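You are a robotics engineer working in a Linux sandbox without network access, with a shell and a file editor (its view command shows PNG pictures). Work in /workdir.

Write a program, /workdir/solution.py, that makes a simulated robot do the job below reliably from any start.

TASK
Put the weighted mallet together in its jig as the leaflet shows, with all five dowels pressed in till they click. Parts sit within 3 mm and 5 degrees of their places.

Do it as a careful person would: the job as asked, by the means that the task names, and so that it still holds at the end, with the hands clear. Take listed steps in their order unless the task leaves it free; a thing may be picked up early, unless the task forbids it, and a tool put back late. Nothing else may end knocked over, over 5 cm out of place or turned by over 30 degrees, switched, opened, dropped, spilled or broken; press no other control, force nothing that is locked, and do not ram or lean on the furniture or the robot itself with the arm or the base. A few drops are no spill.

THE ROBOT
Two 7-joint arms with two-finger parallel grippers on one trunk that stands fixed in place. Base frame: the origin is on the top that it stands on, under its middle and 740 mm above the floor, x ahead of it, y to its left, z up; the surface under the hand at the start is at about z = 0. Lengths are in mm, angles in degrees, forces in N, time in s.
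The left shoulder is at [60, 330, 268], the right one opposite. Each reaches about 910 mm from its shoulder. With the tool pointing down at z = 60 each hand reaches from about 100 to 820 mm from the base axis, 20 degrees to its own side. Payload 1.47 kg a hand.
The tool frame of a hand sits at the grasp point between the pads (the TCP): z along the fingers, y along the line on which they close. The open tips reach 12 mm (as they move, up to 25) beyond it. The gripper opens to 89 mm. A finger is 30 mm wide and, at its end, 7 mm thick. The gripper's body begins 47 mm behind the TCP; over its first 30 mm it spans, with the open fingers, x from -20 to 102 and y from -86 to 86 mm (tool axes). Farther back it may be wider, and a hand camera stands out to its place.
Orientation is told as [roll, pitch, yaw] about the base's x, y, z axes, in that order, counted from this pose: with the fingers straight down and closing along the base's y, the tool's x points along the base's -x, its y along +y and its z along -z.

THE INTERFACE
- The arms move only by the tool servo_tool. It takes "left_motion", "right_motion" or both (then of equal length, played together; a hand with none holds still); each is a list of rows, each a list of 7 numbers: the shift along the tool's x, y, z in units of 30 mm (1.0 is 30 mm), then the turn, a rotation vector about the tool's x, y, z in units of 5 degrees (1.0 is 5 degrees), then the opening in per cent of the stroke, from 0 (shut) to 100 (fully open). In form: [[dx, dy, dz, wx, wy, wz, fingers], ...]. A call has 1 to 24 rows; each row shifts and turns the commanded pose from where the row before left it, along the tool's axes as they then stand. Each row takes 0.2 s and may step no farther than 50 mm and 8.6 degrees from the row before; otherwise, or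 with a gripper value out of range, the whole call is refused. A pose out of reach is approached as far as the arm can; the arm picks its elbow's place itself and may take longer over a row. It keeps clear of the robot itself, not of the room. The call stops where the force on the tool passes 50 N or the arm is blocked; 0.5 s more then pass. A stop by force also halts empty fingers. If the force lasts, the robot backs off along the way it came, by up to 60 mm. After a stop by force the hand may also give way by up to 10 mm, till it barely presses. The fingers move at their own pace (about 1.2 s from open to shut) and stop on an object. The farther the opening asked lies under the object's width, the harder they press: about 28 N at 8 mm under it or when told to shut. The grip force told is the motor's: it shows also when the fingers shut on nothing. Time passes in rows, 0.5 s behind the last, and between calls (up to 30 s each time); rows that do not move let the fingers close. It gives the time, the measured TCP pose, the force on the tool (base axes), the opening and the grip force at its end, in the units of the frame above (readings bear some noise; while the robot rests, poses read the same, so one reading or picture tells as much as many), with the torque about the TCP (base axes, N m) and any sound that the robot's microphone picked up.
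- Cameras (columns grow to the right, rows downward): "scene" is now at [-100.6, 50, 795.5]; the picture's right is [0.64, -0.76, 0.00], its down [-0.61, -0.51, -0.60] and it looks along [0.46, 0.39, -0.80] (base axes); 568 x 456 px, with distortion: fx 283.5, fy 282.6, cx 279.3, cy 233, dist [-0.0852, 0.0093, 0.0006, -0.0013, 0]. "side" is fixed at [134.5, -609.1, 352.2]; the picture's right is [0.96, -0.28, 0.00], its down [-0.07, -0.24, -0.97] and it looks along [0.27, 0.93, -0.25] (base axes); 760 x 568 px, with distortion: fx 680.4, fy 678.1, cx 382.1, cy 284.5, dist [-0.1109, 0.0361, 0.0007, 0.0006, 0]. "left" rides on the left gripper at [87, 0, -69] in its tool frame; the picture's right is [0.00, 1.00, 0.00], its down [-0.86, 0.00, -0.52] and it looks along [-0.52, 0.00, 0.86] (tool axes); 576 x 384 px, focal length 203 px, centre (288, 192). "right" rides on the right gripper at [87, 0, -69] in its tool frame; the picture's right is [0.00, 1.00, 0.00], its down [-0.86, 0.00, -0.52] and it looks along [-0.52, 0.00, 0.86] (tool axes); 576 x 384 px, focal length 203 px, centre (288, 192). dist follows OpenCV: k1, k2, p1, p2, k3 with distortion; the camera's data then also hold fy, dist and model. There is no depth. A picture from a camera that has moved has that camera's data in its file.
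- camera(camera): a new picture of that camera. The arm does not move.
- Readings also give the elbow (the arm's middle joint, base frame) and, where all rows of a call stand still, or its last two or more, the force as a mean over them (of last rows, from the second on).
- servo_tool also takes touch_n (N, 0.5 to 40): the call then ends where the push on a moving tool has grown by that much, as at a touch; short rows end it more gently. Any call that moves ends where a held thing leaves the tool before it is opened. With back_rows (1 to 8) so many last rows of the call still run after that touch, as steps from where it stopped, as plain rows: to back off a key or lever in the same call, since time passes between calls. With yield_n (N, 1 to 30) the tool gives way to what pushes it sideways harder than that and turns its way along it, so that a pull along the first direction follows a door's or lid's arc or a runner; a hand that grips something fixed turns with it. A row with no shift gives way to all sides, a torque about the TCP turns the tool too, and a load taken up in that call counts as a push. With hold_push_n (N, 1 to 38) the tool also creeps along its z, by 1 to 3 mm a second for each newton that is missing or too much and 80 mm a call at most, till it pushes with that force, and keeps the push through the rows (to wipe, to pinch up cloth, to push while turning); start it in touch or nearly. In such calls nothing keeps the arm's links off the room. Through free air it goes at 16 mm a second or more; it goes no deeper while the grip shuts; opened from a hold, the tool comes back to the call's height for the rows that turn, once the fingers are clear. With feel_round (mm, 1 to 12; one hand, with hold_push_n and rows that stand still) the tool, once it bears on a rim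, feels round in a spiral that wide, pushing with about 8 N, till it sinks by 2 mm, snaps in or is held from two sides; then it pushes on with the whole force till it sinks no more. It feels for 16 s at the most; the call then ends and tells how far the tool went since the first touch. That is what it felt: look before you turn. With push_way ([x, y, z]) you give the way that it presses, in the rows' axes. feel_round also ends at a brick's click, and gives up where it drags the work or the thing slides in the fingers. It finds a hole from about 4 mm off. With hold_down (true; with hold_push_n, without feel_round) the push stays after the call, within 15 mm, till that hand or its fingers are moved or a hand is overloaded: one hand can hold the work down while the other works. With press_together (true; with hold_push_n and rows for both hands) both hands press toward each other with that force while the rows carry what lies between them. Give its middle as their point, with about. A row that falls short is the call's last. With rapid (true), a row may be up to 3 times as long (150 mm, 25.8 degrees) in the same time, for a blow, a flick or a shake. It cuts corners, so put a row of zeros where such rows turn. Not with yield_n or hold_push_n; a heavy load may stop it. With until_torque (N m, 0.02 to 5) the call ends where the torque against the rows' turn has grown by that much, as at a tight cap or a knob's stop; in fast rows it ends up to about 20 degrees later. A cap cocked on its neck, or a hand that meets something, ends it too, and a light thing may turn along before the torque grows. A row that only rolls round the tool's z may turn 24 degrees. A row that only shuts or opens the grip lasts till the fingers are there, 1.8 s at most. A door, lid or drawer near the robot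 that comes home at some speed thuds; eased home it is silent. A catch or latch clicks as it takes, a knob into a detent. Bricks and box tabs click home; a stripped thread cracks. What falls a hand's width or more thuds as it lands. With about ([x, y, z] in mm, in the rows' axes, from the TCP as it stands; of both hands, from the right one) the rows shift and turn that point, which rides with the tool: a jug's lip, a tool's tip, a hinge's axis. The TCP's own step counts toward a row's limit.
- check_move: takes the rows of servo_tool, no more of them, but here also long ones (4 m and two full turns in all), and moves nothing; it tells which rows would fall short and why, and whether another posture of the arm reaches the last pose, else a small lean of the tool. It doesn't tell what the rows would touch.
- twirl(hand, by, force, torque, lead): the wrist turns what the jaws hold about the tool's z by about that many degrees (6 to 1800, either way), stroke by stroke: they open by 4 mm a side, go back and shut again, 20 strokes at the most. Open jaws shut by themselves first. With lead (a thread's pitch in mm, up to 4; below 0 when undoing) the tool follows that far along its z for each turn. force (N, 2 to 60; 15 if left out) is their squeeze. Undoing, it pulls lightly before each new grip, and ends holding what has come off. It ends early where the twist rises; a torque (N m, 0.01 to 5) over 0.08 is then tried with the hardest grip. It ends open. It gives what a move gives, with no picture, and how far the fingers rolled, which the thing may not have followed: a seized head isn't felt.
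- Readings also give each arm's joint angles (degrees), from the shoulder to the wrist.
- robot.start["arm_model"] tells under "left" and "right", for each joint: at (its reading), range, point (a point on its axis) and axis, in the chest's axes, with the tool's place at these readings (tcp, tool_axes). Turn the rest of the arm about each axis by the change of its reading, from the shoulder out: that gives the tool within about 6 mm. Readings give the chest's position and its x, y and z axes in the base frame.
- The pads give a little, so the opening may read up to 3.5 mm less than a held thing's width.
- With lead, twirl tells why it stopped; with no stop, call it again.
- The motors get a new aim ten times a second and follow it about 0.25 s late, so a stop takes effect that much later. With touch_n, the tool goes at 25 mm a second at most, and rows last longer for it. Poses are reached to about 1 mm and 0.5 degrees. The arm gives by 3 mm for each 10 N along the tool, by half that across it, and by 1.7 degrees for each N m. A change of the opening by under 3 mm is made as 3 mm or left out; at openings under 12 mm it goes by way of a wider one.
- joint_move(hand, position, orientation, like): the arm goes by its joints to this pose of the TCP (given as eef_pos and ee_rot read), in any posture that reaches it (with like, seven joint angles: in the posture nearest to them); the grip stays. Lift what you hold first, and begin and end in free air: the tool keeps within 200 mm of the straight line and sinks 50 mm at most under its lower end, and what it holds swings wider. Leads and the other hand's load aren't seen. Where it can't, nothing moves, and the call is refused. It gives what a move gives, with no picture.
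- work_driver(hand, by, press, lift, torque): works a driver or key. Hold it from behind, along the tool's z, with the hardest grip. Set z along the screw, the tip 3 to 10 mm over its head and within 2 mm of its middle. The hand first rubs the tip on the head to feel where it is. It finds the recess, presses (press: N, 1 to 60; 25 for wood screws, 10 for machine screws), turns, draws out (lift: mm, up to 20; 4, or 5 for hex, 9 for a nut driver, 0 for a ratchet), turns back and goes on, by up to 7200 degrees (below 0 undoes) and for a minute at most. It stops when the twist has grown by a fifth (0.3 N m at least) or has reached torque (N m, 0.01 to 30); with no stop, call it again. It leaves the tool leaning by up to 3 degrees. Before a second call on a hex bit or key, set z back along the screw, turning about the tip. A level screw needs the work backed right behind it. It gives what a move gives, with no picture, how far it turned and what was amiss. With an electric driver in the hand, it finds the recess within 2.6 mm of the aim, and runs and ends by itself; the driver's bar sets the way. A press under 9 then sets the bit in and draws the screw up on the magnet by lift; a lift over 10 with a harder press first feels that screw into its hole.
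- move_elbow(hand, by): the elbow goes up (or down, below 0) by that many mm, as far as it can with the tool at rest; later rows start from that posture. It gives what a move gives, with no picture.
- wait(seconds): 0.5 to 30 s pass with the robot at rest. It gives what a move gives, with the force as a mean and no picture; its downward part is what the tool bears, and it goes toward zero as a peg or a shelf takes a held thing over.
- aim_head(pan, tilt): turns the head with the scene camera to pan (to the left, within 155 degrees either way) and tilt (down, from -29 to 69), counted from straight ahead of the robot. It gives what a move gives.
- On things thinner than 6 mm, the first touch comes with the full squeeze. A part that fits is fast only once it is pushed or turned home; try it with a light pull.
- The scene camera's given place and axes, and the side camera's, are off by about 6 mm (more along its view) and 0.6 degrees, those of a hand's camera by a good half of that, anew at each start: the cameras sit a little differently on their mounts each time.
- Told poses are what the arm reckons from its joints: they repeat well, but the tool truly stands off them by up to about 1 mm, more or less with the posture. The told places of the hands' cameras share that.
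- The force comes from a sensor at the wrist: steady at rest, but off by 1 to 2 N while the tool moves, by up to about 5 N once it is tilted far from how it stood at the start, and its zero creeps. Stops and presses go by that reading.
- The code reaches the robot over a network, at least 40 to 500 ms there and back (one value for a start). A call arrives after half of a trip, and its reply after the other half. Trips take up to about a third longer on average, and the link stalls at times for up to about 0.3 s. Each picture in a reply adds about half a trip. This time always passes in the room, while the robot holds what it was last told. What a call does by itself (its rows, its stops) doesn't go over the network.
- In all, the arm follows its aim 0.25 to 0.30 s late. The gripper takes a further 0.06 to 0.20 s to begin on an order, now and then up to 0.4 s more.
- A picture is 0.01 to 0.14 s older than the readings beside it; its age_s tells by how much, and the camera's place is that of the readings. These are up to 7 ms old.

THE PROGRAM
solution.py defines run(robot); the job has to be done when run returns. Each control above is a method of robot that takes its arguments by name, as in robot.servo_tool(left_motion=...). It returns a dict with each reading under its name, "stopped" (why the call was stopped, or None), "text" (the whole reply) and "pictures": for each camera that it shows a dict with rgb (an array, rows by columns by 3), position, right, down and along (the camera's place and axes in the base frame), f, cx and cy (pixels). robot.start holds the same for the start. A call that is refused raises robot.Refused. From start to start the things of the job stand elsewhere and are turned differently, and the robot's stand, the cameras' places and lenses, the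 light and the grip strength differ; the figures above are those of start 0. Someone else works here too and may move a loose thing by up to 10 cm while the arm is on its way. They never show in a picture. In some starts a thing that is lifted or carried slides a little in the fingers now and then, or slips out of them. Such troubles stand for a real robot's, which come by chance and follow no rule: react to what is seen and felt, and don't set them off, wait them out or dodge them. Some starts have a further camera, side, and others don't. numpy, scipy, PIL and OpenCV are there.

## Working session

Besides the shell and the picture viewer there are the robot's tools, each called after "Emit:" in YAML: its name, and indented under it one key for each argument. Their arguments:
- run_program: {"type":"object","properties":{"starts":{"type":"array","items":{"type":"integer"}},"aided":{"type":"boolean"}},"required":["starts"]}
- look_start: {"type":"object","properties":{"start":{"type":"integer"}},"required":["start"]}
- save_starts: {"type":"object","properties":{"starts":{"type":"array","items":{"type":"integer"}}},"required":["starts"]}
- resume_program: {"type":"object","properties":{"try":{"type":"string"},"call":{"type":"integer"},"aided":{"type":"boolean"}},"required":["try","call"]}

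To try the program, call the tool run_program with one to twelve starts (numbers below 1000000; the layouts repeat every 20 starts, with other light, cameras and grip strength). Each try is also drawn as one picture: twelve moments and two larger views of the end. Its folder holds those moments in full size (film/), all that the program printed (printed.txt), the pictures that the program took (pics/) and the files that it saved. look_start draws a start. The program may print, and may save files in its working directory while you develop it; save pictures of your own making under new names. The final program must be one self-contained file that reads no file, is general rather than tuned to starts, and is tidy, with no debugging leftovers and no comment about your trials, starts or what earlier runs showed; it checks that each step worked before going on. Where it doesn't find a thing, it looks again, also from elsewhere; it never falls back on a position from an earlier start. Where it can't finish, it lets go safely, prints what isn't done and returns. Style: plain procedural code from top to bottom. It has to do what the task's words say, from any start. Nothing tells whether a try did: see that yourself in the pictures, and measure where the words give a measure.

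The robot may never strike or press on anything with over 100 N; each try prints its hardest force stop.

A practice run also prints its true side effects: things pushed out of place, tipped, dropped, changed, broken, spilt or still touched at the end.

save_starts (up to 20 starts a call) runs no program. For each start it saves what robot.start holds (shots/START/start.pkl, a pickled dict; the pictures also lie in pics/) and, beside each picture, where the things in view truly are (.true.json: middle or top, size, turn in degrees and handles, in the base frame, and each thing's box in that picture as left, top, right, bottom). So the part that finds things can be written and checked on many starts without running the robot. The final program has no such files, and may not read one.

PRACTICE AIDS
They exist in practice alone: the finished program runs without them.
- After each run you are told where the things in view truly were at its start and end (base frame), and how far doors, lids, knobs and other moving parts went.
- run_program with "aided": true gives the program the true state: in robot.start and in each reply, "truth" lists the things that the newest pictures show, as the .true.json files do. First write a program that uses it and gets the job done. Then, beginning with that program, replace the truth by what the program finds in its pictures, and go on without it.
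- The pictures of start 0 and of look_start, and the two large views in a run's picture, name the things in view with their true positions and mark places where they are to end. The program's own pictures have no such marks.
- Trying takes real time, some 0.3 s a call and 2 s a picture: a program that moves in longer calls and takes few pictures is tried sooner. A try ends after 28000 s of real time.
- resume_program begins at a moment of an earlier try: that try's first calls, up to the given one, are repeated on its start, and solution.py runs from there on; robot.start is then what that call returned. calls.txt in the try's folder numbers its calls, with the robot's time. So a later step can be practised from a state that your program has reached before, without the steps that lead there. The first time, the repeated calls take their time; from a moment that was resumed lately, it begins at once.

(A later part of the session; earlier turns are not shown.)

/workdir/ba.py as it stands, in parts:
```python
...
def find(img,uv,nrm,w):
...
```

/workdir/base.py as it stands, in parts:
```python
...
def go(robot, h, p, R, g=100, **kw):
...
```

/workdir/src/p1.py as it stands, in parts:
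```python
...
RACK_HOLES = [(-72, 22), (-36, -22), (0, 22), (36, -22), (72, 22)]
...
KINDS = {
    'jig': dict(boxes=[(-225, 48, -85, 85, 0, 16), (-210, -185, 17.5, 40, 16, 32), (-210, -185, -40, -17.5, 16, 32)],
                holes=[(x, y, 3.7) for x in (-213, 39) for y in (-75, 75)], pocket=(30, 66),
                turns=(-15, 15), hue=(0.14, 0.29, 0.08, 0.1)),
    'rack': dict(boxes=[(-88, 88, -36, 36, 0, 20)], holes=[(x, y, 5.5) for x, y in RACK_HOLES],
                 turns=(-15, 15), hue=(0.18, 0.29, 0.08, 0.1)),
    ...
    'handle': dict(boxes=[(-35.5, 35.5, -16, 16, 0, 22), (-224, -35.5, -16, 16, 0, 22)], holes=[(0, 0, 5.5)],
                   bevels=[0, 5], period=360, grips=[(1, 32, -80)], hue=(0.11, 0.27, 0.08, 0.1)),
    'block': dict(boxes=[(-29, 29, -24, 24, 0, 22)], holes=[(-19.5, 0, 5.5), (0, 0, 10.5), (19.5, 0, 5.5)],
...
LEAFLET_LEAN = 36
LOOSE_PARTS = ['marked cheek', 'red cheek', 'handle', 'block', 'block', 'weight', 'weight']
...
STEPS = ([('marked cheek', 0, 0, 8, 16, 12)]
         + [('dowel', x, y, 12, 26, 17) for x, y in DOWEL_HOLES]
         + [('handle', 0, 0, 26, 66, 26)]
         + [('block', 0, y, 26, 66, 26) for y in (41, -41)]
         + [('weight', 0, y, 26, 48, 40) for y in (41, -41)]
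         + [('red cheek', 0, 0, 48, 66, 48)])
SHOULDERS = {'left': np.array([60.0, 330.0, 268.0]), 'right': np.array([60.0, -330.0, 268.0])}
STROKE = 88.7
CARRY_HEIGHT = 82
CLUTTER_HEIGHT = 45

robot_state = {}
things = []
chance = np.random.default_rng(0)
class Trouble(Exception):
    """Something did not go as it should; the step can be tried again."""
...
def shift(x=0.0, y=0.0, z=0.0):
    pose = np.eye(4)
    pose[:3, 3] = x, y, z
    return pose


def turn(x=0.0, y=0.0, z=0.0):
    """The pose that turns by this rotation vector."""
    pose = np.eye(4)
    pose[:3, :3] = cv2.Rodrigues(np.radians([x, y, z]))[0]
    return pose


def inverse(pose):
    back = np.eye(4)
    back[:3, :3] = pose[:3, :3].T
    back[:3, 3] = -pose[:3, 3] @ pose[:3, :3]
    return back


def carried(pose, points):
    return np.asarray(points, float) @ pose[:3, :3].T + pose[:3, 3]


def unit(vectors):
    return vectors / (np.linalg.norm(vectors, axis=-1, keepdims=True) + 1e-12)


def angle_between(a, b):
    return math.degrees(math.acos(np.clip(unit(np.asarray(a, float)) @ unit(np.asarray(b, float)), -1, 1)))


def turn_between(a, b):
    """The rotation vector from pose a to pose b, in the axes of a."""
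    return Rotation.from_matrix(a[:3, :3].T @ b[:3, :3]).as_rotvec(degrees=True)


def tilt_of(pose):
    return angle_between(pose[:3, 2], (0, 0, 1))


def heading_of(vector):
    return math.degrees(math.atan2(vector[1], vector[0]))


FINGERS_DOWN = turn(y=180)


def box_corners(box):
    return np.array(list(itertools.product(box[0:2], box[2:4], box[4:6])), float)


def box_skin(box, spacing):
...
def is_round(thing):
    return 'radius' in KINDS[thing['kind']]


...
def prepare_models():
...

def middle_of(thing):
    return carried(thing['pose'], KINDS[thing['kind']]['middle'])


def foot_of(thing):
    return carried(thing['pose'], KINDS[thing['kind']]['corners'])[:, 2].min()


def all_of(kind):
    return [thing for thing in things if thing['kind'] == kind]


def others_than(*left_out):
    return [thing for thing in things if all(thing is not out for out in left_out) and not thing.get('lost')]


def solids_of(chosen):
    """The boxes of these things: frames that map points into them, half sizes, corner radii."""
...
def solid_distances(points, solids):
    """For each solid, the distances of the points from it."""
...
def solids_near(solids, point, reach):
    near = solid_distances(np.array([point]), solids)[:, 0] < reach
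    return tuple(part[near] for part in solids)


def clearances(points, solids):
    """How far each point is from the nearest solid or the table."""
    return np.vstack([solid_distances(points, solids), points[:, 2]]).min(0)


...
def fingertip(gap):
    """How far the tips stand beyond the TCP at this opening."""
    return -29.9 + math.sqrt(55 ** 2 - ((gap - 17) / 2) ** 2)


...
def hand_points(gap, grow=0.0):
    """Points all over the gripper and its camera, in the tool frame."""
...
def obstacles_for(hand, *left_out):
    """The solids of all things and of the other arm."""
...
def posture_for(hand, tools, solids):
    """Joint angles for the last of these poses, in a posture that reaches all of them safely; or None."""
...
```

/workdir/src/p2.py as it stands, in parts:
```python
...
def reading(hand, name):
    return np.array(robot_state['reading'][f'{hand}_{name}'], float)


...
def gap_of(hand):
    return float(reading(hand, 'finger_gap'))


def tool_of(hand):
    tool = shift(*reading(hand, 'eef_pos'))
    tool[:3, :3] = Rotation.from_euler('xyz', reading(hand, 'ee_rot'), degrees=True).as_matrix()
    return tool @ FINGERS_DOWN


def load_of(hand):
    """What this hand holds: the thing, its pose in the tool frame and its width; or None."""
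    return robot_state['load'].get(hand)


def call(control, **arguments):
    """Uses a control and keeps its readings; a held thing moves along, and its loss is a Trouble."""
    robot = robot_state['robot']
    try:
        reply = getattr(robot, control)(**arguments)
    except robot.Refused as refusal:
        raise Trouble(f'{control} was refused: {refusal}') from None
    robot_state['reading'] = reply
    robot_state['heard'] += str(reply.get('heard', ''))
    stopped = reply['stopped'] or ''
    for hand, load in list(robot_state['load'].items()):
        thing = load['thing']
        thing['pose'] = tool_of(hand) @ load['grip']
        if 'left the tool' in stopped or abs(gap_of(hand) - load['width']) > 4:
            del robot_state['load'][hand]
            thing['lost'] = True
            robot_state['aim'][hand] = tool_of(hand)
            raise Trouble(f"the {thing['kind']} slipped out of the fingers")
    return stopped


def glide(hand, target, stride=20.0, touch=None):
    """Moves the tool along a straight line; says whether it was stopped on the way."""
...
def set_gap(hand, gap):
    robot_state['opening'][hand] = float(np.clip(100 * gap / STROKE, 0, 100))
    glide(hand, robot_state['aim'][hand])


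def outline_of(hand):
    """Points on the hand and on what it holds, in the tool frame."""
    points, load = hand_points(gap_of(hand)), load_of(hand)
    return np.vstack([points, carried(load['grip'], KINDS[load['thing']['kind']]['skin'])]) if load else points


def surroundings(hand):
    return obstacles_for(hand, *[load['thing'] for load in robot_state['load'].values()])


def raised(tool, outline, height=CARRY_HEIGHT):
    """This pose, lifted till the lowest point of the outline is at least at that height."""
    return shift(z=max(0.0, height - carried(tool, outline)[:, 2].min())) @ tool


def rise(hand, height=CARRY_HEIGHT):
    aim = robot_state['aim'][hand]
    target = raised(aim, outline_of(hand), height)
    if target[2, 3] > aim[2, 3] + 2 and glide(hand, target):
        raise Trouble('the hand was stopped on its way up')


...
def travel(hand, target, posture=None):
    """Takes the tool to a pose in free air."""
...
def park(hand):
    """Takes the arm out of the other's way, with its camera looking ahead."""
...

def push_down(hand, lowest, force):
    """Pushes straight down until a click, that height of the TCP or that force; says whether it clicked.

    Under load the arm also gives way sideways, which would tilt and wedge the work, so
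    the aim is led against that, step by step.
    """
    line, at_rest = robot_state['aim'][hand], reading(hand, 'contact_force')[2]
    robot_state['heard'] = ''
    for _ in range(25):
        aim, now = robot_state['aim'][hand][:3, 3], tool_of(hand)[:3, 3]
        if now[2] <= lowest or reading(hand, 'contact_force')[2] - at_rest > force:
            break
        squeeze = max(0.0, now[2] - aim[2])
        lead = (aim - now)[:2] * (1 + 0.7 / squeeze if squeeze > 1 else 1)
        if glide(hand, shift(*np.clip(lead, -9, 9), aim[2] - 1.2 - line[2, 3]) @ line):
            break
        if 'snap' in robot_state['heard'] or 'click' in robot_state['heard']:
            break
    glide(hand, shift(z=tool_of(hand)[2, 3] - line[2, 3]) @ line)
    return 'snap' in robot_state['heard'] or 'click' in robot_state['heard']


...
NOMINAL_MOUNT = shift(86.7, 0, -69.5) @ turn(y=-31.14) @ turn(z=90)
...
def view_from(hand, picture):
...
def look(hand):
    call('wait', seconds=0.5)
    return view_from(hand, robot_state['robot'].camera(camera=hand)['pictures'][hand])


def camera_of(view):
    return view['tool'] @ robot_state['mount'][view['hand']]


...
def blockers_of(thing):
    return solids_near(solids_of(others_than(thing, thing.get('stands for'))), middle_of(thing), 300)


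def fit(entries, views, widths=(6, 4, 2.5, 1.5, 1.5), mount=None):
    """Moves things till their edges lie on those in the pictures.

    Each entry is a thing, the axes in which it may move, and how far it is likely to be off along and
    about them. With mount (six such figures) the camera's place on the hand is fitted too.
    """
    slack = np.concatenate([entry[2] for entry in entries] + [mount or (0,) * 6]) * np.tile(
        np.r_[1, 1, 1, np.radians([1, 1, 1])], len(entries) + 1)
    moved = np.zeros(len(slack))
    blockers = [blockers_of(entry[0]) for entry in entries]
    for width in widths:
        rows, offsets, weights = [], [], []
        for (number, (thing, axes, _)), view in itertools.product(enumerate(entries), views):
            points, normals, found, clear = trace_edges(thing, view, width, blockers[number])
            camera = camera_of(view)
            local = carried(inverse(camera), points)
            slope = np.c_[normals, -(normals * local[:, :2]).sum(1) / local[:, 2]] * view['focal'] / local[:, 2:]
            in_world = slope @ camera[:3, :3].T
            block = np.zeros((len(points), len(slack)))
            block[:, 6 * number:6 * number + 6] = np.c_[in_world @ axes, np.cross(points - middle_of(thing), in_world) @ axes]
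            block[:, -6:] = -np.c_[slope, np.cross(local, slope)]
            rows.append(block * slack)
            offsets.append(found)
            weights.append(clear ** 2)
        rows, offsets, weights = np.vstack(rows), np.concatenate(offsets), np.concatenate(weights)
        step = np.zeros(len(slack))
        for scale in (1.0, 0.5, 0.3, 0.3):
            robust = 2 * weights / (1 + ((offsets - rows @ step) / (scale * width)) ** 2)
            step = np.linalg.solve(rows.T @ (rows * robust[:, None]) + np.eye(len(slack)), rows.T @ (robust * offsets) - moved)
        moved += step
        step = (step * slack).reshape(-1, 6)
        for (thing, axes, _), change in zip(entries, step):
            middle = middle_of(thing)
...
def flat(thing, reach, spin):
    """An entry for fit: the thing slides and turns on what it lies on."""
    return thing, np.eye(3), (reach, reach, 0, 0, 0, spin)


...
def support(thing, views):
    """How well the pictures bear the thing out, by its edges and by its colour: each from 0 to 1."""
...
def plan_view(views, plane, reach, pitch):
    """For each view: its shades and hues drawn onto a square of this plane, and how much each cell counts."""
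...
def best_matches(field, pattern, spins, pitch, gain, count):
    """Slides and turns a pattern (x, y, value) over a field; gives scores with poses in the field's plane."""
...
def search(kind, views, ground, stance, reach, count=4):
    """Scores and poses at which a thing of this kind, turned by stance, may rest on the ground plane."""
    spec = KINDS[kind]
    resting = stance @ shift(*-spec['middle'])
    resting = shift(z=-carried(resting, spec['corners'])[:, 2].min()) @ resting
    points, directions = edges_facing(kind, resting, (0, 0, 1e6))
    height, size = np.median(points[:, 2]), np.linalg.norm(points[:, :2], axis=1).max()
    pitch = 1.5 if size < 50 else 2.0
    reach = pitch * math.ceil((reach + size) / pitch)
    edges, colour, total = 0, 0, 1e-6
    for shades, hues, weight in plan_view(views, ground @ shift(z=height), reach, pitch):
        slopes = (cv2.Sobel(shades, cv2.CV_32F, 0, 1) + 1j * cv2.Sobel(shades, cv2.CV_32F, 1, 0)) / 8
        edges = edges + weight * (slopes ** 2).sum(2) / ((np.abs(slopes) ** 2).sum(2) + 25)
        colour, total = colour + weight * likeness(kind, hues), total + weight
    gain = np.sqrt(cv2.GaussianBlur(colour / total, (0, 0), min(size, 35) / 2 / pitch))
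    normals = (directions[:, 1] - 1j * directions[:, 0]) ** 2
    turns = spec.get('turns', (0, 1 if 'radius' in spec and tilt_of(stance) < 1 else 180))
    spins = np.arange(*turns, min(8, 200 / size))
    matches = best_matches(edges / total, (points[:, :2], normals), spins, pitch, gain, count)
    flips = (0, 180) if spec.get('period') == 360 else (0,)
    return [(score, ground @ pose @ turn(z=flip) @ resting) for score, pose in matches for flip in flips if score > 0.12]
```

```bash
cd /workdir; python - <<'E'
p=open('src/p1.py').read()
p=p.replace("grips=[(1, 32, -80)]","grips=[(1, 32, -88)]")
p=p.replace("CLUTTER_HEIGHT = 45\n","CLUTTER_HEIGHT = 45\nSURE = 0.3\n")
p=p.replace("""FINGERS_DOWN = turn(y=180)
""","""FINGERS_DOWN = turn(y=180)


def pointing_down(heading):
    \"\"\"The fingers straight down, with the camera on the side of this heading.\"\"\"
    return turn(z=heading + 180) @ FINGERS_DOWN
""")
open('src/p1.py','w').write(p)
p=open('src/p2.py').read()
p=p.replace("""    line, at_rest = robot_state['aim'][hand], reading(hand, 'contact_force')[2]
    robot_state['heard'] = ''
    for _ in range(25):
        aim, now = robot_state['aim'][hand][:3, 3], tool_of(hand)[:3, 3]
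        if now[2] <= lowest or reading(hand, 'contact_force')[2] - at_rest > force:
            break
        squeeze = max(0.0, now[2] - aim[2])
        lead = (aim - now)[:2] * (1 + 0.7 / squeeze if squeeze > 1 else 1)
        if glide(hand, shift(*np.clip(lead, -9, 9), aim[2] - 1.2 - line[2, 3]) @ line):
            break
        if 'snap' in robot_state['heard'] or 'click' in robot_state['heard']:
            break
    glide(hand, shift(z=tool_of(hand)[2, 3] - line[2, 3]) @ line)
    return 'snap' in robot_state['heard'] or 'click' in robot_state['heard']
""","""    line, clicks = tool_of(hand), robot_state['clicks']
    for _ in range(25):
        aim, now, push = robot_state['aim'][hand], tool_of(hand)[:3, 3], reading(hand, 'contact_force') - at_rest
        if now[2] <= lowest or push[2] > force or robot_state['clicks'] > clicks:
            break
        lead = (aim[:3, 3] - now + 0.12 * push)[:2] * (1 + 3 / max(push[2], 6))
        if glide(hand, shift(*line[:2, 3] + np.clip(lead, -9, 9) - aim[:2, 3], -1.2) @ aim):
            break
    glide(hand, shift(z=tool_of(hand)[2, 3] - line[2, 3]) @ line)
""")
p=p.replace("def push_down(hand, lowest, force):","def push_down(hand, lowest, force, at_rest):")
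p=p.replace("that height of the TCP or that force; says whether it clicked.","that height of the TCP or that force over the one at rest.")
p=p.replace("""    robot_state['heard'] += str(reply.get('heard', ''))
""","""    robot_state['clicks'] += any(sound in str(reply.get('heard')) for sound in ('snap', 'click'))
""")
p=p.replace("""            weights.append(clear ** 2)
""","""            near = 1 / (1 + ((points - focus) ** 2).sum(1) / 60 ** 2) if focus is not None else 1
            weights.append(near * clear ** 2)
""")
p=p.replace("def fit(entries, views, widths=(6, 4, 2.5, 1.5, 1.5), mount=None):","def fit(entries, views, widths=(6, 4, 2.5, 1.5, 1.5), mount=None, focus=None):")
p=p.replace("the camera's place on the hand is fitted too.\n","the camera's place on the hand is fitted too.\n    With a focus, the edges near that point count most.\n")
p=p.replace("others_than(thing, thing.get('stands for'))","others_than(thing)")
open('src/p2.py','w').write(p)
E
cat > src/p3.py <<'E'


# ---------------------------------------------------------------- Finding things

def overlap(thing):
    """How deep the thing would stick in the table or in what else is known to be there."""
    points = carried(thing['pose'], KINDS[thing['kind']]['corners' if is_round(thing) else 'skin'])
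    points = np.vstack([points, (points + middle_of(thing)) / 2, middle_of(thing)])
    return -clearances(points, blockers_of(thing)).min()


def score_of(thing, views):
    edges, colour = support(thing, views)
    return edges * min(1.0, colour / 0.5)


def best_of(finds):
    return max([(0.0, None)] + finds, key=lambda find: find[0])


def finds_on(kind, views, ground, reach, stance=shift(), count=4):
    """Scores and measured poses at which a thing of this kind rests on the ground plane."""
    finds = []
    for _, pose in search(kind, views, ground, stance, reach, count):
        thing = dict(kind=kind, pose=pose)
        if -4 < overlap(thing) < 9:
            fit([flat(thing, 5, 5)], views)
            finds.append((score_of(thing, views) * (overlap(thing) < 6), thing['pose']))
    return finds


def straight_edges(views, plane, reach, length, spin, count):
    """Scores and poses of straight lines along the plane's y, beyond which it gets brighter along x."""
    steps, total = 0, 1e-6
    for _, hues, weight in plan_view(views, plane, reach, 3.0):
        slope = cv2.Sobel(cv2.GaussianBlur(hues[..., 2], (0, 0), 1.0), cv2.CV_32F, 0, 1) / 8
        steps, total = steps + weight * np.tanh(slope / 0.03), total + weight
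    along = np.arange(-length / 2 - 45, length / 2 + 46, 3.0)
    pattern = np.c_[0 * along, along], np.where(np.abs(along) <= length / 2, 1.0, -0.5)
    matches = best_matches(steps / total, pattern, np.arange(-spin, spin + 0.1, 1.0), 3.0, 1.0, count)
    return [(score, plane @ pose) for score, pose in matches if score > 0.35]


def jig_pose():
    return all_of('jig')[0]['pose']


def find_fixtures(views):
    """Finds the jig and the rack of dowels; says whether both were found."""
    for kind in ('jig', 'rack'):
        if not all_of(kind):
            score, pose = best_of(finds_on(kind, views, shift(400, 150), 400))
            if score < 0.22:
                return False
            things.append(dict(kind=kind, pose=pose, fixed=True))
    return True


def find_room(views):
    """Finds the wall on the jig's left and the leaflets that lean behind it."""
    things[:] = others_than(*all_of('wall'), *all_of('leaflet'))
    for _, pose in straight_edges(views, jig_pose() @ shift(0, 450) @ turn(z=-90), 249, 400, 2, 1):
        things.append(dict(kind='wall', pose=shift(y=pose[1, 3])))
    for _, pose in straight_edges(views, jig_pose() @ shift(100, -250), 600, 420, 9, 20):
        apart = all(np.linalg.norm(pose[:3, 3] - other['pose'][:3, 3]) > 430 for other in all_of('leaflet'))
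        if apart and 60 < carried(inverse(jig_pose()), pose[:3, 3])[0] < 200:
            things.append(dict(kind='leaflet', pose=pose @ turn(y=LEAFLET_LEAN)))


def look_at(hand, point, distance, heading):
    """Takes the open hand to where its camera sees this point, and looks. Gives a list of one view, or of none."""
    solids, outline = surroundings(hand), hand_points(STROKE)
    bearing = heading_of(np.subtract(point[:2], SHOULDERS[hand][:2]))
    options = itertools.product((0, -15, 15, -30, 30, -45), (0, 30, -30, 60, -60), (0, 50, 100))
    for lean, swing, farther in sorted(options, key=lambda option: np.abs(option) @ (2, 1, 0.7)):
        tool = (shift(*point) @ turn(z=bearing) @ turn(y=lean) @ shift(z=distance + farther)
                @ pointing_down(heading + swing - bearing))
        points = carried(tool, outline)
        if points[:, 2].min() > CARRY_HEIGHT and clearances(points, solids).min() > 25:
            posture = posture_for(hand, [tool], solids)
            if posture is not None:
                travel(hand, tool, posture)
                return [look(hand)]
    return []


def looks_round(hand, point, distance, headings=(70, 0, -70)):
    return [view for heading in headings for view in look_at(hand, point, distance, heading)]


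def overview(places=((-280, -260), (-40, -290), (-40, 230), (-280, 200)), heading=0):
    """Views of the table all round the jig."""
    return [view for x, y in places for view in look_at('left', carried(jig_pose(), (x, y, 0)), 240, heading)]


def calibrate(hand):
    """Measures where the camera sits on the hand, by the fixtures seen from three sides; gives the views."""
    views = looks_round(hand, carried(jig_pose(), (-70, -60, 0)), 170, (90, 0, -90))
    if not views:
        raise Trouble('the jig cannot be looked at')
    reach = 5 if not robot_state['calibrated'] else 0
    entries = [flat(thing, reach, reach / 3) for thing in all_of('jig') + all_of('rack')]
    for widths in ((12, 9, 6, 4), (4, 2.5, 1.5, 1.5)):
        fit(entries, views, widths, mount=(3, 3, 4, 0.4, 0.4, 0.4))
    robot_state['calibrated'].add(hand)
    return views


def register(view, focus):
    """Corrects the view's tool pose by what it shows of the fixtures and the work round this point."""
    hand = view['hand']
    mount = robot_state['mount'][hand]
    entries = [flat(thing, 0, 0) for thing in others_than() if thing.get('fixed')]
    fit(entries, [view], (3, 2, 1.5), mount=(0.6, 0.6, 0.6, 0.1, 0.1, 0.1), focus=focus)
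    view['tool'] = camera_of(view) @ inverse(mount)
    robot_state['mount'][hand] = mount
    return view


def survey():
    """Finds the fixtures, the room and the loose parts."""
    views = [view_from(hand, robot_state['robot'].start['pictures'][hand]) for hand in SHOULDERS]
    for way in ((-60, -40, 70), (-40, -60, 30), (0, 120, 0), None):
        if find_fixtures(views):
            break
        if way is None:
            raise Trouble('the jig and the rack were not found')
        glide('left', shift(*way) @ robot_state['aim']['left'])
        views.append(look('left'))
    find_room(views)
    park('right')
    far_views, views = views, calibrate('left')
    things.extend(dict(kind='dowel', pose=all_of('rack')[0]['pose'] @ shift(x, y, 4)) for x, y in RACK_HOLES)
    views += overview()
    find_room(views + far_views[1:2])
    middle = jig_pose() @ shift(-90, -30)
    for kind in LOOSE_PARTS:
        score, pose = best_of(finds_on(kind, views, middle, 430))
        things.append(dict(kind=kind, pose=pose if score > SURE else middle, lost=score <= SURE))
        if score > SURE:
            robot_state['spots'].append(middle_of(things[-1]) * (1, 1, 0))


def confirm(part, view):
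    """Measures a part where it is thought to be, or finds it on the table close by; says whether it was seen."""
    x, y, _ = middle_of(part)
    part['lost'] = True
    again = dict(kind=part['kind'], pose=part['pose'])
    fit([flat(again, 3, 3)], [view])
    finds = [(score_of(again, [view]) + 0.04, again['pose'])] + finds_on(part['kind'], [view], shift(x, y), 130)
    score, pose = best_of(finds)
    if score > SURE:
        part.update(pose=pose, lost=False)
    return not part['lost']


def stances_of(kind):
    """The ways in which a part may lie on something level."""
    if 'radius' in KINDS[kind]:
        return [shift(), turn(y=90)]
    return [shift(), turn(x=90), turn(y=90)] if kind == 'block' else [shift()]


def finds_anyhow(kind, views, centre, reach):
    """Scores and poses at which a part may lie within reach of the centre, on the table or on other things."""
    near = [thing for thing in others_than() if thing.get('fixed') and np.linalg.norm(middle_of(thing) - centre) < reach + 150]
    tops = {round(carried(thing['pose'], (0, 0, KINDS[thing['kind']]['boxes'][0][5]))[2] / 2) * 2 for thing in near}
    finds = []
    for stance in stances_of(kind):
        finds += finds_on(kind, views, shift(*centre), reach, stance, 6)
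        for top in tops:
            finds += finds_on(kind, views, shift(*centre[:2], top), min(reach, 220), stance, 8)
    return sorted(finds, key=lambda find: -find[0])


def settled(kind, pose, views):
    """The score and pose of a part near this pose that may lean in any way."""
    thing = dict(kind=kind, pose=pose)
    axes, spin = (pose[:3, :3], 0) if is_round(thing) else (np.eye(3), 10)
    for widths in ((10, 7, 5, 3), (3, 2, 1.5)):
        fit([(thing, axes, (6, 6, 6, 10, 10, spin))], views, widths)
    return score_of(thing, views) * (overlap(thing) < 6), thing['pose']


def seek(part):
    """Finds a part that is not where it was thought to be, however it has come to lie."""
    kind, centre = part['kind'], middle_of(part) * (1, 1, 0)
    views = looks_round('left', centre, 150)
    for reach in (150, 430, 430):
        if reach > 150:
            centre = carried(jig_pose(), (-90, -30, 0))
            views += overview(((-280, -260), (-40, -290), (-60, 0), (-40, 230), (-280, 200), (-330, -30)),
                              chance.uniform(-90, 90))
        finds = finds_anyhow(kind, views, centre, reach)[:5]
        for score, pose in sorted([settled(kind, pose, views) for _, pose in finds] + finds, key=lambda find: -find[0])[:2]:
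            if score < SURE / 2:
                break
            close = looks_round('left', carried(pose, KINDS[kind]['middle']), 115)
            views += close
            score, pose = settled(kind, pose, close or views)
            if score > SURE:
                part.update(pose=pose, lost=False)
                return
    raise Trouble(f'the {kind} was not found')
E
cat > src/p4.py <<'E'


# ---------------------------------------------------------------- Choosing a hold and a place

def site_at(frame, entry=0.0, release=0.0, resting=shift(), final=False):
    """A place for a part: where it is seated, and how far above that it meets the work and is let go."""
    return dict(frame=frame, entry=entry, release=release, resting=resting, final=final)


def pose_at(site, height):
    return site['frame'] @ shift(z=height) @ site['resting']


def site_of(step):
    """The step's place: in the jig for the first cheek, and on that cheek as it lies for all else."""
    kind, x, y, seat, entry, release = step
    frame, cheek = jig_pose(), all_of('marked cheek')[0]
    if kind != 'marked cheek':
        skew = (heading_of(cheek['pose'][:3, 0]) - heading_of(frame[:3, 0]) + 90) % 180 - 90
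        frame = shift(*cheek['pose'][:2, 3] - frame[:2, 3]) @ frame @ turn(z=0 if kind == 'handle' else skew)
    return site_at(frame @ shift(x, y, seat), entry - seat, release - seat, final=True)


def spare_sites(part, stance):
    """Free places to set a part down for a better hold: a hole of the rack, the jig's plate, the table."""
    kind, lost = part['kind'], part.get('lost')
    if kind == 'dowel' and tilt_of(stance) < 1:
        sites = [site_at(all_of('rack')[0]['pose'] @ shift(x, y, 4), 16, 6) for x, y in RACK_HOLES]
    else:
        frames = [jig_pose() @ shift(x, y, 16) for x, y in ((-110, 0), (-110, -54), (-110, 54))]
        frames += [shift(*spot) for spot in robot_state['spots']]
        sites = [site_at(frame, resting=resting_pose(kind, stance)) for frame in frames]
    part['lost'] = True
    sites = [site for site in sites if clearances(
        np.array([site['frame'][:3, 3] + (0, 0, 30)]), solids_of(others_than())).min() > 8
        and np.linalg.norm((site['frame'][:3, 3] - middle_of(part))[:2]) > 20]
    part['lost'] = lost
    return sites


def closings_on(part):
    """The lines along which the fingers may close on a part as it lies: direction, width and a point."""
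    spec, pose = KINDS[part['kind']], part['pose']
    if not is_round(part):
        return [(pose[:3, axis], width, carried(pose, (x, 0, spec['middle'][2]))) for axis, width, x in spec['grips']]
    axis, middle = pose[:3, 2], middle_of(part)
    if abs(axis[2]) > 0.9:
        return [(unit(np.cross(axis, turn(z=a)[:3, 0])), 2 * spec['radius'], middle) for a in range(0, 180, 15)]
    return [(unit(np.cross(axis, (0, 0, 1))), 2 * spec['radius'], middle), (axis, spec['boxes'][0][5], middle)]


def holds_on(part, tilts):
    """Ways to hold a part as it lies: a cost, the tool's pose and the width between the pads."""
    axis, holds = part['pose'][:3, 2], []
    for (closing, width, point), sign in itertools.product(closings_on(part), (1, -1)):
        if abs(closing[2]) > 0.6:
            continue
        frame = shift(*point)
        ahead = unit(np.cross(sign * closing, (0, 0, -1)))
        frame[:3, :3] = np.c_[ahead, sign * closing, np.cross(ahead, sign * closing)]
        if abs(axis @ closing) < 0.5:
            frame = frame @ turn(y=(heading_of((axis @ frame[:3, 2], axis @ ahead)) + 45) % 90 - 45)
        corners = carried(inverse(frame) @ part['pose'], KINDS[part['kind']]['corners'])
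        top, height, extent = corners[:, 2].min(), np.ptp(corners[:, 2]), np.clip(np.ptp(corners[:, 0]) / 2, 16, 65)
        least = height / 2 + 2 if is_round(part) and abs(axis[2]) <= 0.9 and height < 25 else 7
        depths = sorted({min(depth, height - 1.3) for depth in (21 if height > 40 else 15, 12, 9.5, 7)}, reverse=True)
        for tilt, share, (rank, depth) in itertools.product(tilts, (0, 0.33, -0.33, 0.66, -0.66), enumerate(depths)):
            if depth >= least:
                corner = 15 * math.sin(math.radians(tilt))
                tool = (frame @ shift(share * extent + corner, 0, top + depth - abs(corner))
                        @ turn(y=tilt) @ shift(z=-fingertip(width)))
                cost = 6 * abs(share) + 1.2 * rank + abs(abs(tilt) - abs(tilts[0])) / 4 + abs(heading_of(tool[:3, 0])) / 150
                holds.append((cost, tool, width))
    return holds


def grip_of(part, tool):
    """The part's pose in this tool frame, counted with its top toward the hand."""
    grip, middle = inverse(tool) @ part['pose'], KINDS[part['kind']]['middle']
    return grip @ shift(*middle) @ turn(x=180) @ shift(*-middle) if grip[2, 2] > 0.01 else grip


def hand_fits(tool, gaps, solids, grow=0.0):
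    points = carried(tool, np.vstack([hand_points(gap, grow) for gap in gaps]))
    return clearances(points, solids).min() > 0.8


def hover_over(tool):
    return raised(shift(z=65) @ tool, hand_points(STROKE), CARRY_HEIGHT + 3)


def reaches(hand, tool, solids, barred):
    """Whether the arm reaches this pose and the one above it; barred keeps the like of what it does not."""
    key = (*np.round(tool[:3, 3] / 50), *np.round(tool[:3, :2].ravel() * 8))
    hover = hover_over(tool)
    if key not in barred and hand_fits(hover, [STROKE], solids, 8) and posture_for(hand, [tool, hover], solids) is not None:
        return True
    barred.add(key)
    return False


def setting_for(hand, part, grip, width, sites, solids, barred):
    """The first of these sites, turned as is best, at which the hand can let go of a part so held; or None."""
    for site in sites:
        near, ways = solids_near(solids, site['frame'][:3, 3], 300), []
        for spin in range(0, 360, KINDS[part['kind']].get('period', 30) if site['final'] else 30):
            turned = dict(site, frame=site['frame'] @ turn(z=spin))
            tool = pose_at(turned, site['release']) @ inverse(grip)
            if angle_between(tool[:3, 2], (0, 0, -1)) < (14 if site['final'] else 62):
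                ways.append((abs(heading_of(tool[:3, 0]) - 5), tool, turned))
        for _, tool, turned in sorted(ways, key=lambda way: way[0]):
            body = carried(pose_at(turned, site['entry'] + 3), KINDS[part['kind']]['skin'])
            if (hand_fits(tool, [width, width + 12], near, 1.5) and clearances(body, near).min() > 1
                    and reaches(hand, tool, solids, barred)):
                return turned
    return None


def plan_move(hand, part, sites, tilts):
    """The best way for this hand to take the part to one of the sites; or None."""
    solids, own = obstacles_for(hand, part), solids_of([part])
    near, settings, barred = solids_near(solids, middle_of(part), 300), {}, set()
    options = [(cost + extra, tool, width, spare, grow) for cost, tool, width in holds_on(part, tilts)
               for extra, spare, grow in ((0, 20, 4), (1, 12, 3), (3, 8, 1.5), (6, 5, 0))]
    for _, tool, width, spare, grow in sorted(options, key=lambda option: option[0]):
        grip = grip_of(part, tool)
        key = tuple(np.round(grip[:3, 2 if is_round(part) else 0:] * 5).ravel())
        tried = any(np.linalg.norm(tool[:3, 3] - old[:3, 3]) < 6 and np.linalg.norm(turn_between(tool, old)) < 10
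                    for old in part.get('failed', []))
        if (tried or settings.get(key, True) is None or not hand_fits(tool, [width + spare, width], near, grow)
                or not hand_fits(tool, [width + spare], own) or not reaches(hand, tool, solids, barred)):
            continue
        settings[key] = setting_for(hand, part, grip, width, sites, solids, barred)
        if settings[key]:
            return dict(hand=hand, tool=tool, width=width, spare=spare, site=settings[key])
    return None


def next_move(part, site):
    """Straight to its place if that can be done; else to where the part can be taken better."""
    upright = abs(part['pose'][2, 2]) > 0.8
    plan = plan_move('left', part, [site], (0, 10, -10)) if upright else None
    for hand in SHOULDERS:
        if not plan:
            park('left' if hand == 'right' else 'right')
            tilts = (0, 12, -12, 25, -25, 40, -40) if upright else (45, -45, 35, -35, 55, -55)
            plan = plan_move(hand, part, spare_sites(part, shift()), tilts)
        if not plan and not upright:
            stance = turn(x=90) if abs(part['pose'][2, 1]) > 0.7 and not is_round(part) else turn(y=90)
            plan = plan_move(hand, part, spare_sites(part, stance), (0, 15, -15, 30, -30))
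    if not plan:
        raise Trouble(f"there is no way to take hold of the {part['kind']}")
    return plan


# ---------------------------------------------------------------- Handling

def line_up_over(part, site):
    """Brings a hand over the part and measures it from there; gives the plan and that view."""
    view = None
    for _ in range(5):
        plan = next_move(part, site)
        hand, hover = plan['hand'], hover_over(plan['tool'])
        if (view and view['hand'] == hand and np.linalg.norm(hover[:3, 3] - view['tool'][:3, 3]) < 12
                and np.linalg.norm(turn_between(hover, view['tool'])) < 12):
            return plan, view
        if hand not in robot_state['calibrated']:
            calibrate(hand)
        travel(hand, hover, posture_for(hand, [plan['tool'], hover], obstacles_for(hand, part)))
        view = register(look(hand), middle_of(part))
        if not confirm(part, view):
            raise Trouble(f"the {part['kind']} is not where it was")
        for other in others_than(part):
            if other['kind'] in LOOSE_PARTS and not other.get('fixed') and solid_distances(
                    np.array([middle_of(part)]), solids_of([other])).min() < 90:
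                fit([flat(other, 2, 2)], [view], (4, 2.5, 1.5))
    raise Trouble(f"the {part['kind']} does not keep its place")


def pick_up(part, plan, view):
    hand, width = plan['hand'], plan['width']
    told = robot_state['aim'][hand] @ inverse(view['tool'])
    target = told @ plan['tool']
    set_gap(hand, width + plan['spare'])
    glide(hand, shift(z=45) @ target)
    if glide(hand, target, 4, touch=5) and tool_of(hand)[2, 3] > target[2, 3] + 2:
        part.setdefault('failed', []).append(plan['tool'])
        raise Trouble(f"the fingers met something on their way down to the {part['kind']}")
    set_gap(hand, width - 8.5 if width > 21 else 0)
    if abs(gap_of(hand) - width) > 3:
        set_gap(hand, max(gap_of(hand) + 6, width + plan['spare']))
        part.setdefault('failed', []).append(plan['tool'])
        raise Trouble(f"the fingers did not close on the {part['kind']}")
    grip = grip_of(part, inverse(told) @ robot_state['aim'][hand])
    robot_state['load'][hand] = dict(thing=part, grip=grip, width=width)
    part.update(failed=[], fixed=False)
    rise(hand)


def measure_grip(view):
    """Measures how the held part sits in the fingers, where it may have slid or swung."""
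    load, tool, finds = load_of(view['hand']), view['tool'], []
    part, pads = load['thing'], shift(z=fingertip(load['width']) - 6)
    for slide, swing in itertools.product((0, 4, 8, 13, -4), (0, 6, -6, 14, -14)):
        part['pose'] = tool @ shift(z=slide) @ pads @ turn(y=swing) @ inverse(pads) @ load['grip']
        fit([(part, tool[:3, :3], (0.8, 0.4, 2.5, 0.3, 1.0, 0 if is_round(part) else 0.4))], [view], (4, 2.5, 1.5, 1.5))
        finds.append((support(part, [view])[0] - 0.03 * (slide != 0) - 0.05 * (swing != 0), part['pose']))
    score, part['pose'] = max(finds, key=lambda find: find[0])
    load['grip'] = inverse(tool) @ part['pose']
    return score


def height_over(part, site):
    """How high the part is above its seat."""
    middle = KINDS[part['kind']]['middle']
    return (carried(part['pose'], middle) - carried(pose_at(site, 0), middle))[2]


def aim_at(hand, site):
    """Brings the held part just above its place, by what the camera shows of both."""
    for _ in range(4):
        view = register(look(hand), site['frame'][:3, 3])
        measure_grip(view)
        error = inverse(view['tool']) @ pose_at(site, site['entry'] + 7) @ inverse(load_of(hand)['grip'])
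        if glide(hand, robot_state['aim'][hand] @ error, 5, touch=6):
            raise Trouble('the part met something on the way to its place')
        if np.linalg.norm(error[:2, 3]) < 0.6 and abs(error[2, 3]) < 3:
            break


def lower_into(hand, site):
    """Lowers the held part to where it is let go, feeling for the way in if it meets a rim; says whether it is in."""
    part = load_of(hand)['thing']
    for feel in (True, False):
        depth = height_over(part, site) - site['release'] + (3 if site['release'] == 0 else 0)
        glide(hand, shift(z=-depth) @ robot_state['aim'][hand], 2, touch=4)
        height = height_over(part, site)
        if height < max(site['release'] + 2, site['entry'] - 6) + (2 if site['entry'] == 0 else 0):
            return True
        if not feel or height > site['entry'] + 4 or site['entry'] == 0:
            return False
        still = [[0, 0, 0, 0, 0, 0, robot_state['opening'][hand]]] * 3
        call('servo_tool', **{f'{hand}_motion': still}, hold_push_n=9, feel_round=3,
             push_way=(-tool_of(hand)[2, :3]).tolist())
        robot_state['aim'][hand] = tool_of(hand)
        if height_over(part, site) < site['release'] + 1:
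            return True
    return False


def let_go(hand):
    load = robot_state['load'].pop(hand)
    set_gap(hand, load['width'] + 12)
    glide(hand, shift(z=30) @ robot_state['aim'][hand], 6)
    rise(hand)


def put_down(hand, site):
    part, grip = load_of(hand)['thing'], load_of(hand)['grip']
    low = pose_at(site, site['release']) @ inverse(grip)
    hover = raised(pose_at(site, site['entry'] + 16) @ inverse(grip), outline_of(hand))
    travel(hand, hover, posture_for(hand, [low, hover], surroundings(hand)))
    for _ in range(3):
        aim_at(hand, site)
        at_rest = reading(hand, 'contact_force')
        if lower_into(hand, site):
            if site['final'] and part['kind'] == 'dowel':
                push_down(hand, tool_of(hand)[2, 3] - height_over(part, site), 11, at_rest)
            let_go(hand)
            part['pose'] = pose_at(site, 0)
            return
        glide(hand, shift(z=max(5.0, site['entry'] + 10 - height_over(part, site))) @ robot_state['aim'][hand], 5)
    raise Trouble(f"the {part['kind']} does not go into its place")


def press(part, force):
    """Presses on a part with the shut fingertips; gives the height of its top."""
    kind = part['kind']
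    top = carried(part['pose'], (-22 if kind == 'handle' else 0, 0, KINDS[kind]['boxes'][0][5]))
    target = shift(*top) @ pointing_down(0 if kind == 'dowel' else 90) @ shift(z=-fingertip(0))
    above = raised(target, hand_points(0), max(CARRY_HEIGHT, top[2] + 12))
    if np.linalg.norm(turn_between(above, robot_state['aim']['left'])) > 30:
        travel('left', above)
    set_gap('left', 0)
    glide('left', above)
    at_rest = reading('left', 'contact_force')
    lowest = target[2, 3] - 45
    glide('left', shift(z=-45) @ target, 2, touch=3)
    push_down('left', lowest, force, at_rest)
    height = tool_of('left')[2, 3] - fingertip(0)
    glide('left', shift(z=10) @ robot_state['aim']['left'], 5)
    rise('left')
    return height


def inspect(part, site):
    """Looks at a part that was put in its place; gives how high it sits above its seat, or None if it is not there."""
    set_gap('left', STROKE)
    glide('left', raised(robot_state['aim']['left'], hand_points(STROKE), site['frame'][2, 3] + 85))
    part['lost'] = True
    view, finds = register(look('left'), site['frame'][:3, 3]), []
    for height in np.arange(0, site['entry'] + 4, 4):
        part['pose'] = pose_at(site, height)
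        fit([(part, np.eye(3), (0.6, 0.6, 1.5, 0.4, 0.4, 0 if is_round(part) else 0.6))], [view], (3, 2, 1.5, 1.5))
        finds.append((score_of(part, [view]) - 0.02 * (height > 0), part['pose']))
    score, part['pose'] = max(finds, key=lambda find: find[0])
    part['lost'] = False
    return height_over(part, site) if score > SURE else None


def make_fast(part, site, clicks):
    """Sees to it that the part sits all the way down, and that a dowel has clicked."""
    for force in (28, 36, 42) if part['kind'] == 'dowel' else (0, 10, 18):
        if force:
            press(part, force)
        height = inspect(part, site)
        if height is not None and height < 1.8 and (part['kind'] != 'dowel' or robot_state['clicks'] > clicks):
            part['pose'] = shift(z=-height) @ part['pose']
            part['fixed'] = True
            return
    part['lost'] = height is None
    raise Trouble(f"the {part['kind']} does not sit in its place")


def free_hands():
    """Sets down whatever is held, and opens the hands up in the free air."""
    for hand in SHOULDERS:
        rise(hand)
        load = load_of(hand)
        if load:
            part, grip = load['thing'], load['grip']
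            stance = shift() if part['pose'][2, 2] > 0.7 else turn(y=90)
            site = setting_for(hand, part, grip, load['width'], spare_sites(part, stance), surroundings(hand), set())
            if site is None or load.get('awkward'):
                glide(hand, shift(z=-foot_of(part) - 3) @ robot_state['aim'][hand], 3, touch=4)
                let_go(hand)
                part['lost'] = True
            else:
                load['awkward'] = True
                put_down(hand, site)
        if gap_of(hand) < STROKE - 3:
            set_gap(hand, STROKE)


def do_step(step):
    """Takes a part of the step's kind to its place, and tries again whenever something goes wrong."""
    loose = [thing for thing in all_of(step[0]) if not thing.get('fixed')]
    part = min(loose, key=lambda thing: (bool(thing.get('lost')), middle_of(thing)[0]))
    for _ in range(12):
        try:
            free_hands()
            park('right')
            if part.get('lost'):
                seek(part)
            plan, view = line_up_over(part, site_of(step))
            pick_up(part, plan, view)
            clicks = robot_state['clicks']
            put_down(plan['hand'], plan['site'])
            if plan['site']['final']:
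                make_fast(part, plan['site'], clicks)
                return
        except Trouble as trouble:
            print(f'Trying again, as {trouble}.')
    raise Trouble(f'the {step[0]} could not be put in its place')


def begin(robot):
    robot_state.update({'robot': robot, 'reading': robot.start, 'clicks': 0, 'spots': [], 'calibrated': set()})
    robot_state.update({name: {} for name in ('model', 'aim', 'opening', 'load', 'mount', 'grey', 'hand points')})
    things[:] = [dict(kind='trunk', pose=shift())]
    for hand, shoulder in SHOULDERS.items():
        model = {name: np.array(robot.start['arm_model'][hand][name], float)
                 for name in ('at', 'range', 'point', 'axis', 'tcp', 'tool_axes')}
        robot_state['model'][hand] = dict(model, axis=unit(model['axis']))
        robot_state['aim'][hand] = tool_of(hand)
        robot_state['opening'][hand] = 100.0
        robot_state['mount'][hand] = NOMINAL_MOUNT
        things.append(dict(kind='column', pose=shift(*shoulder[:2])))
    prepare_models()


def run(robot):
    begin(robot)
    to_do = list(STEPS)
    try:
        survey()
        while to_do:
            do_step(to_do[0])
            to_do.pop(0)
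        print('The mallet is put together.')
    except Trouble as trouble:
        print(f'Giving up, as {trouble}. Not in place:', ', '.join(step[0] for step in to_do))
    for _ in range(3):
        try:
            free_hands()
            rise('left', 200)
            return
        except Trouble as trouble:
            print(f'The hands are not clear yet, as {trouble}.')
E
python - <<'E'
p=open('/workdir/src/p2.py').read()
p=p.replace("""    resting = stance @ shift(*-spec['middle'])
    resting = shift(z=-carried(resting, spec['corners'])[:, 2].min()) @ resting
""","""    resting = resting_pose(kind, stance)
""")
p=p.replace("""    return thing, np.eye(3), (reach, reach, 0, 0, 0, spin)""","""    still = is_round(thing) and abs(thing['pose'][2, 2]) > 0.9
    return thing, np.eye(3), (reach, reach, 0, 0, 0, 0 if still else spin)""")
open('/workdir/src/p2.py','w').write(p)
p=open('/workdir/src/p1.py').read()
p=p.replace("""def middle_of(thing):""","""def resting_pose(kind, stance):
    \"\"\"The pose of a thing that is turned by stance and rests with its middle over the origin.\"\"\"
    pose = stance @ shift(*-KINDS[kind]['middle'])
    return shift(z=-carried(pose, KINDS[kind]['corners'])[:, 2].min()) @ pose


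def middle_of(thing):""")
open('/workdir/src/p1.py','w').write(p)
E
python -c "
from tools import *
t=load('runs/004_start0/marked_a.pkl')['truth']
for i in t: print(i)
import json; print(json.load(open('shots/0/pics/000_left.true.json')))
"; head -30 runs/004_start0/calls.txt
```

```text
{'name': 'marked cheek', 'centre': [168.0, 526.0, 9.0], 'size': [130.0, 58.0, 18.0], 'yaw': 22.0, 'tilt': 0, 'foot_top_z': [0.0, 18.0]}
{'name': 'mallet handle', 'centre': [319.0, 396.0, 11.0], 'size': [32.0, 261.0, 22.0], 'yaw': -91.0, 'tilt': 0, 'foot_top_z': [0.0, 22.0]}
{'name': 'red cheek', 'centre': [543.0, 465.0, 9.0], 'size': [130.0, 58.0, 18.0], 'yaw': -174.0, 'tilt': 0, 'foot_top_z': [0.0, 18.0]}
{'name': 'core block', 'centre': [228.0, 48.0, 11.0], 'size': [48.0, 58.0, 22.0], 'yaw': -129.0, 'tilt': 0, 'foot_top_z': [0.0, 22.0]}
{'name': 'brass weight', 'centre': [168.0, 139.0, 11.0], 'size': [20.0, 20.0, 21.0], 'yaw': -4.0, 'tilt': 0, 'foot_top_z': [0.0, 21.0]}
{'name': 'core block', 'centre': [334.0, -29.0, 11.0], 'size': [48.0, 58.0, 22.0], 'yaw': 80.0, 'tilt': 0, 'foot_top_z': [0.0, 22.0]}
{'name': 'brass weight', 'centre': [517.0, 70.0, 11.0], 'size': [20.0, 20.0, 21.0], 'yaw': 36.0, 'tilt': 0, 'foot_top_z': [0.0, 21.0]}
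{'name': 'dowel', 'centre': [308.0, 112.0, 31.0], 'size': [10.0, 10.0, 54.0], 'yaw': -90.0, 'tilt': 0, 'foot_top_z': [4.0, 58.0]}
{'name': 'dowel', 'centre': [344.0, 68.0, 31.0], 'size': [10.0, 10.0, 54.0], 'yaw': -90.0, 'tilt': 0, 'foot_top_z': [4.0, 58.0]}
{'name': 'dowel', 'centre': [380.0, 112.0, 31.0], 'size': [10.0, 10.0, 54.0], 'yaw': -90.0, 'tilt': 0, 'foot_top_z': [4.0, 58.0]}
{'name': 'dowel', 'centre': [416.0, 68.0, 31.0], 'size': [10.0, 10.0, 54.0], 'yaw': -90.0, 'tilt': 0, 'foot_top_z': [4.0, 58.0]}
{'name': 'dowel', 'centre': [452.0, 112.0, 31.0], 'size': [10.0, 10.0, 54.0], 'yaw': -90.0, 'tilt': 0, 'foot_top_z': [4.0, 58.0]}
{'name': 'vice screw', 'centre': [376.0, -286.0, 18.0], 'size': [36.0, 195.0, 36.0], 'yaw': -88.0, 'tilt': 0, 'foot_top_z': [0.0, 36.0]}
{'name': 'vice screw', 'centre': [376.0, -221.0, 18.0], 'size': [36.0, 195.0, 36.0], 'yaw': -91.0, 'tilt': 0, 'foot_top_z': [0.0, 36.0]}
{'name': 'vice screw', 'centre': [376.0, -151.0, 18.0], 'size': [36.0, 195.0, 36.0], 'yaw': -89.0, 'tilt': 0, 'foot_top_z': [0.0, 36.0]}
{'name': 'leaflet', 'centre': [674.0, -460.0, 133.0], 'size': [420.0, 193.0, 265.0], 'yaw': -90.0, 'tilt': 0, 'foot_top_z': [0.0, 265.0]}
{'time_s': 0.0, 'things': [{'name': 'marked cheek', 'centre': [168.0, 526.0, 9.0], 'size': [130.0, 58.0, 18.0], 'yaw': 22.0, 'tilt': 0, 'foot_top_z': [0.0, 18.0], 'box': [262, 0, 312, 48]}, {'name': 'mallet handle', 'centre': [319.0, 396.0, 11.0], 'size': [32.0, 261.0, 22.0], 'yaw': -91.0, 'tilt': 0, 'foot_top_z': [0.0, 22.0], 'box': [187, 7, 231, 166]}, {'name': 'red cheek', 'centre': [543.0, 465.0, 9.0], 'size': [130.0, 58.0, 18.0], 'yaw': -174.0, 'tilt': 0, 'foot_top_z': [0.0, 18.0], 'box': [241, 172, 275, 222]}, {'name': 'core block', 'centre': [228.0, 48.0, 11.0], 'size': [48.0, 58.0, 22.0],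 'yaw': -129.0, 'tilt': 0, 'foot_top_z': [0.0, 22.0], 'box': [0, 24, 17, 67]}, {'name': 'brass weight', 'centre': [168.0, 139.0, 11.0], 'size': [20.0, 20.0, 21.0], 'yaw': -4.0, 'tilt': 0, 'foot_top_z': [0.0, 21.0]}, {'name': 'core block', 'centre': [334.0, -29.0, 11.0], 'size': [48.0, 58.0, 22.0], 'yaw': 80.0, 'tilt': 0, 'foot_top_z': [0.0, 22.0], 'box': [0, 94, 21, 128]}, {'name': 'brass weight', 'centre': [517.0, 70.0, 11.0], 'size': [20.0, 20.0, 21.0], 'yaw': 36.0, 'tilt': 0, 'foot_top_z': [0.0, 21.0], 'box': [85, 185, 101, 196]}, {'name': 'dowel', 'centre': [308.0, 112.0, 31.0], 'size': [10.0, 10.0, 54.0], 'yaw': -90.0, 'tilt': 0, 'foot_top_z': [4.0, 58.0], 'box': [29, 91, 58, 100]}, {'name': 'dowel', 'centre': [344.0, 68.0, 31.0], 'size': [10.0, 10.0, 54.0], 'yaw': -90.0, 'tilt': 0, 'foot_top_z': [4.0, 58.0], 'box': [18, 112, 46, 122]}, {'name': 'dowel', 'centre': [380.0, 112.0, 31.0], 'size': [10.0, 10.0, 54.0], 'yaw': -90.0, 'tilt': 0, 'foot_top_z': [4.0, 58.0], 'box': [55, 131, 79, 142]}, {'name': 'dowel', 'centre': [416.0, 68.0, 31.0], 'size': [10.0, 10.0, 54.0], 'yaw': -90.0, 'tilt': 0, 'foot_top_z': [4.0, 58.0], 'box': [44, 149, 67, 160]}, {'name': 'dowel', 'centre': [452.0, 112.0, 31.0], 'size': [10.0, 10.0, 54.0], 'yaw': -90.0, 'tilt': 0, 'foot_top_z': [4.0, 58.0], 'box': [77, 165, 97, 177]}, {'name': 'leaflet', 'centre': [669.0, 187.0, 133.0], 'size': [420.0, 193.0, 265.0], 'yaw': -92.0, 'tilt': 0, 'foot_top_z': [0.0, 265.0], 'box': [0, 205, 242, 356]}, {'name': 'vice screw', 'centre': [376.0, -151.0, 18.0], 'size': [36.0, 195.0, 36.0], 'yaw': -89.0, 'tilt': 0, 'foot_top_z': [0.0, 36.0]}, {'name': 'vice screw', 'centre': [376.0, -221.0, 18.0], 'size': [36.0, 195.0, 36.0], 'yaw': -91.0, 'tilt': 0, 'foot_top_z': [0.0, 36.0]}, {'name': 'vice screw', 'centre':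 [376.0, -286.0, 18.0], 'size': [36.0, 195.0, 36.0], 'yaw': -88.0, 'tilt': 0, 'foot_top_z': [0.0, 36.0]}]}
1 3.6 s servo_tool
2 7.2 s joint_move
3 9.8 s joint_move
4 11.4 s servo_tool
5 11.8 s camera
6 13.7 s servo_tool
7 14.1 s camera
8 16.5 s servo_tool
9 17.0 s camera
10 19.3 s servo_tool
11 19.7 s camera
12 23.7 s joint_move
13 24.1 s camera
14 26.2 s servo_tool
15 26.6 s camera
16 28.8 s servo_tool
17 29.2 s camera
18 34.7 s servo_tool
19 35.0 s camera
20 36.8 s servo_tool
21 38.5 s servo_tool
22 38.9 s camera
23 41.4 s joint_move
24 42.8 s servo_tool
25 43.2 s camera
26 45.2 s servo_tool
27 45.6 s camera
28 47.5 s servo_tool
29 47.9 s camera
30 50.1 s servo_tool
```

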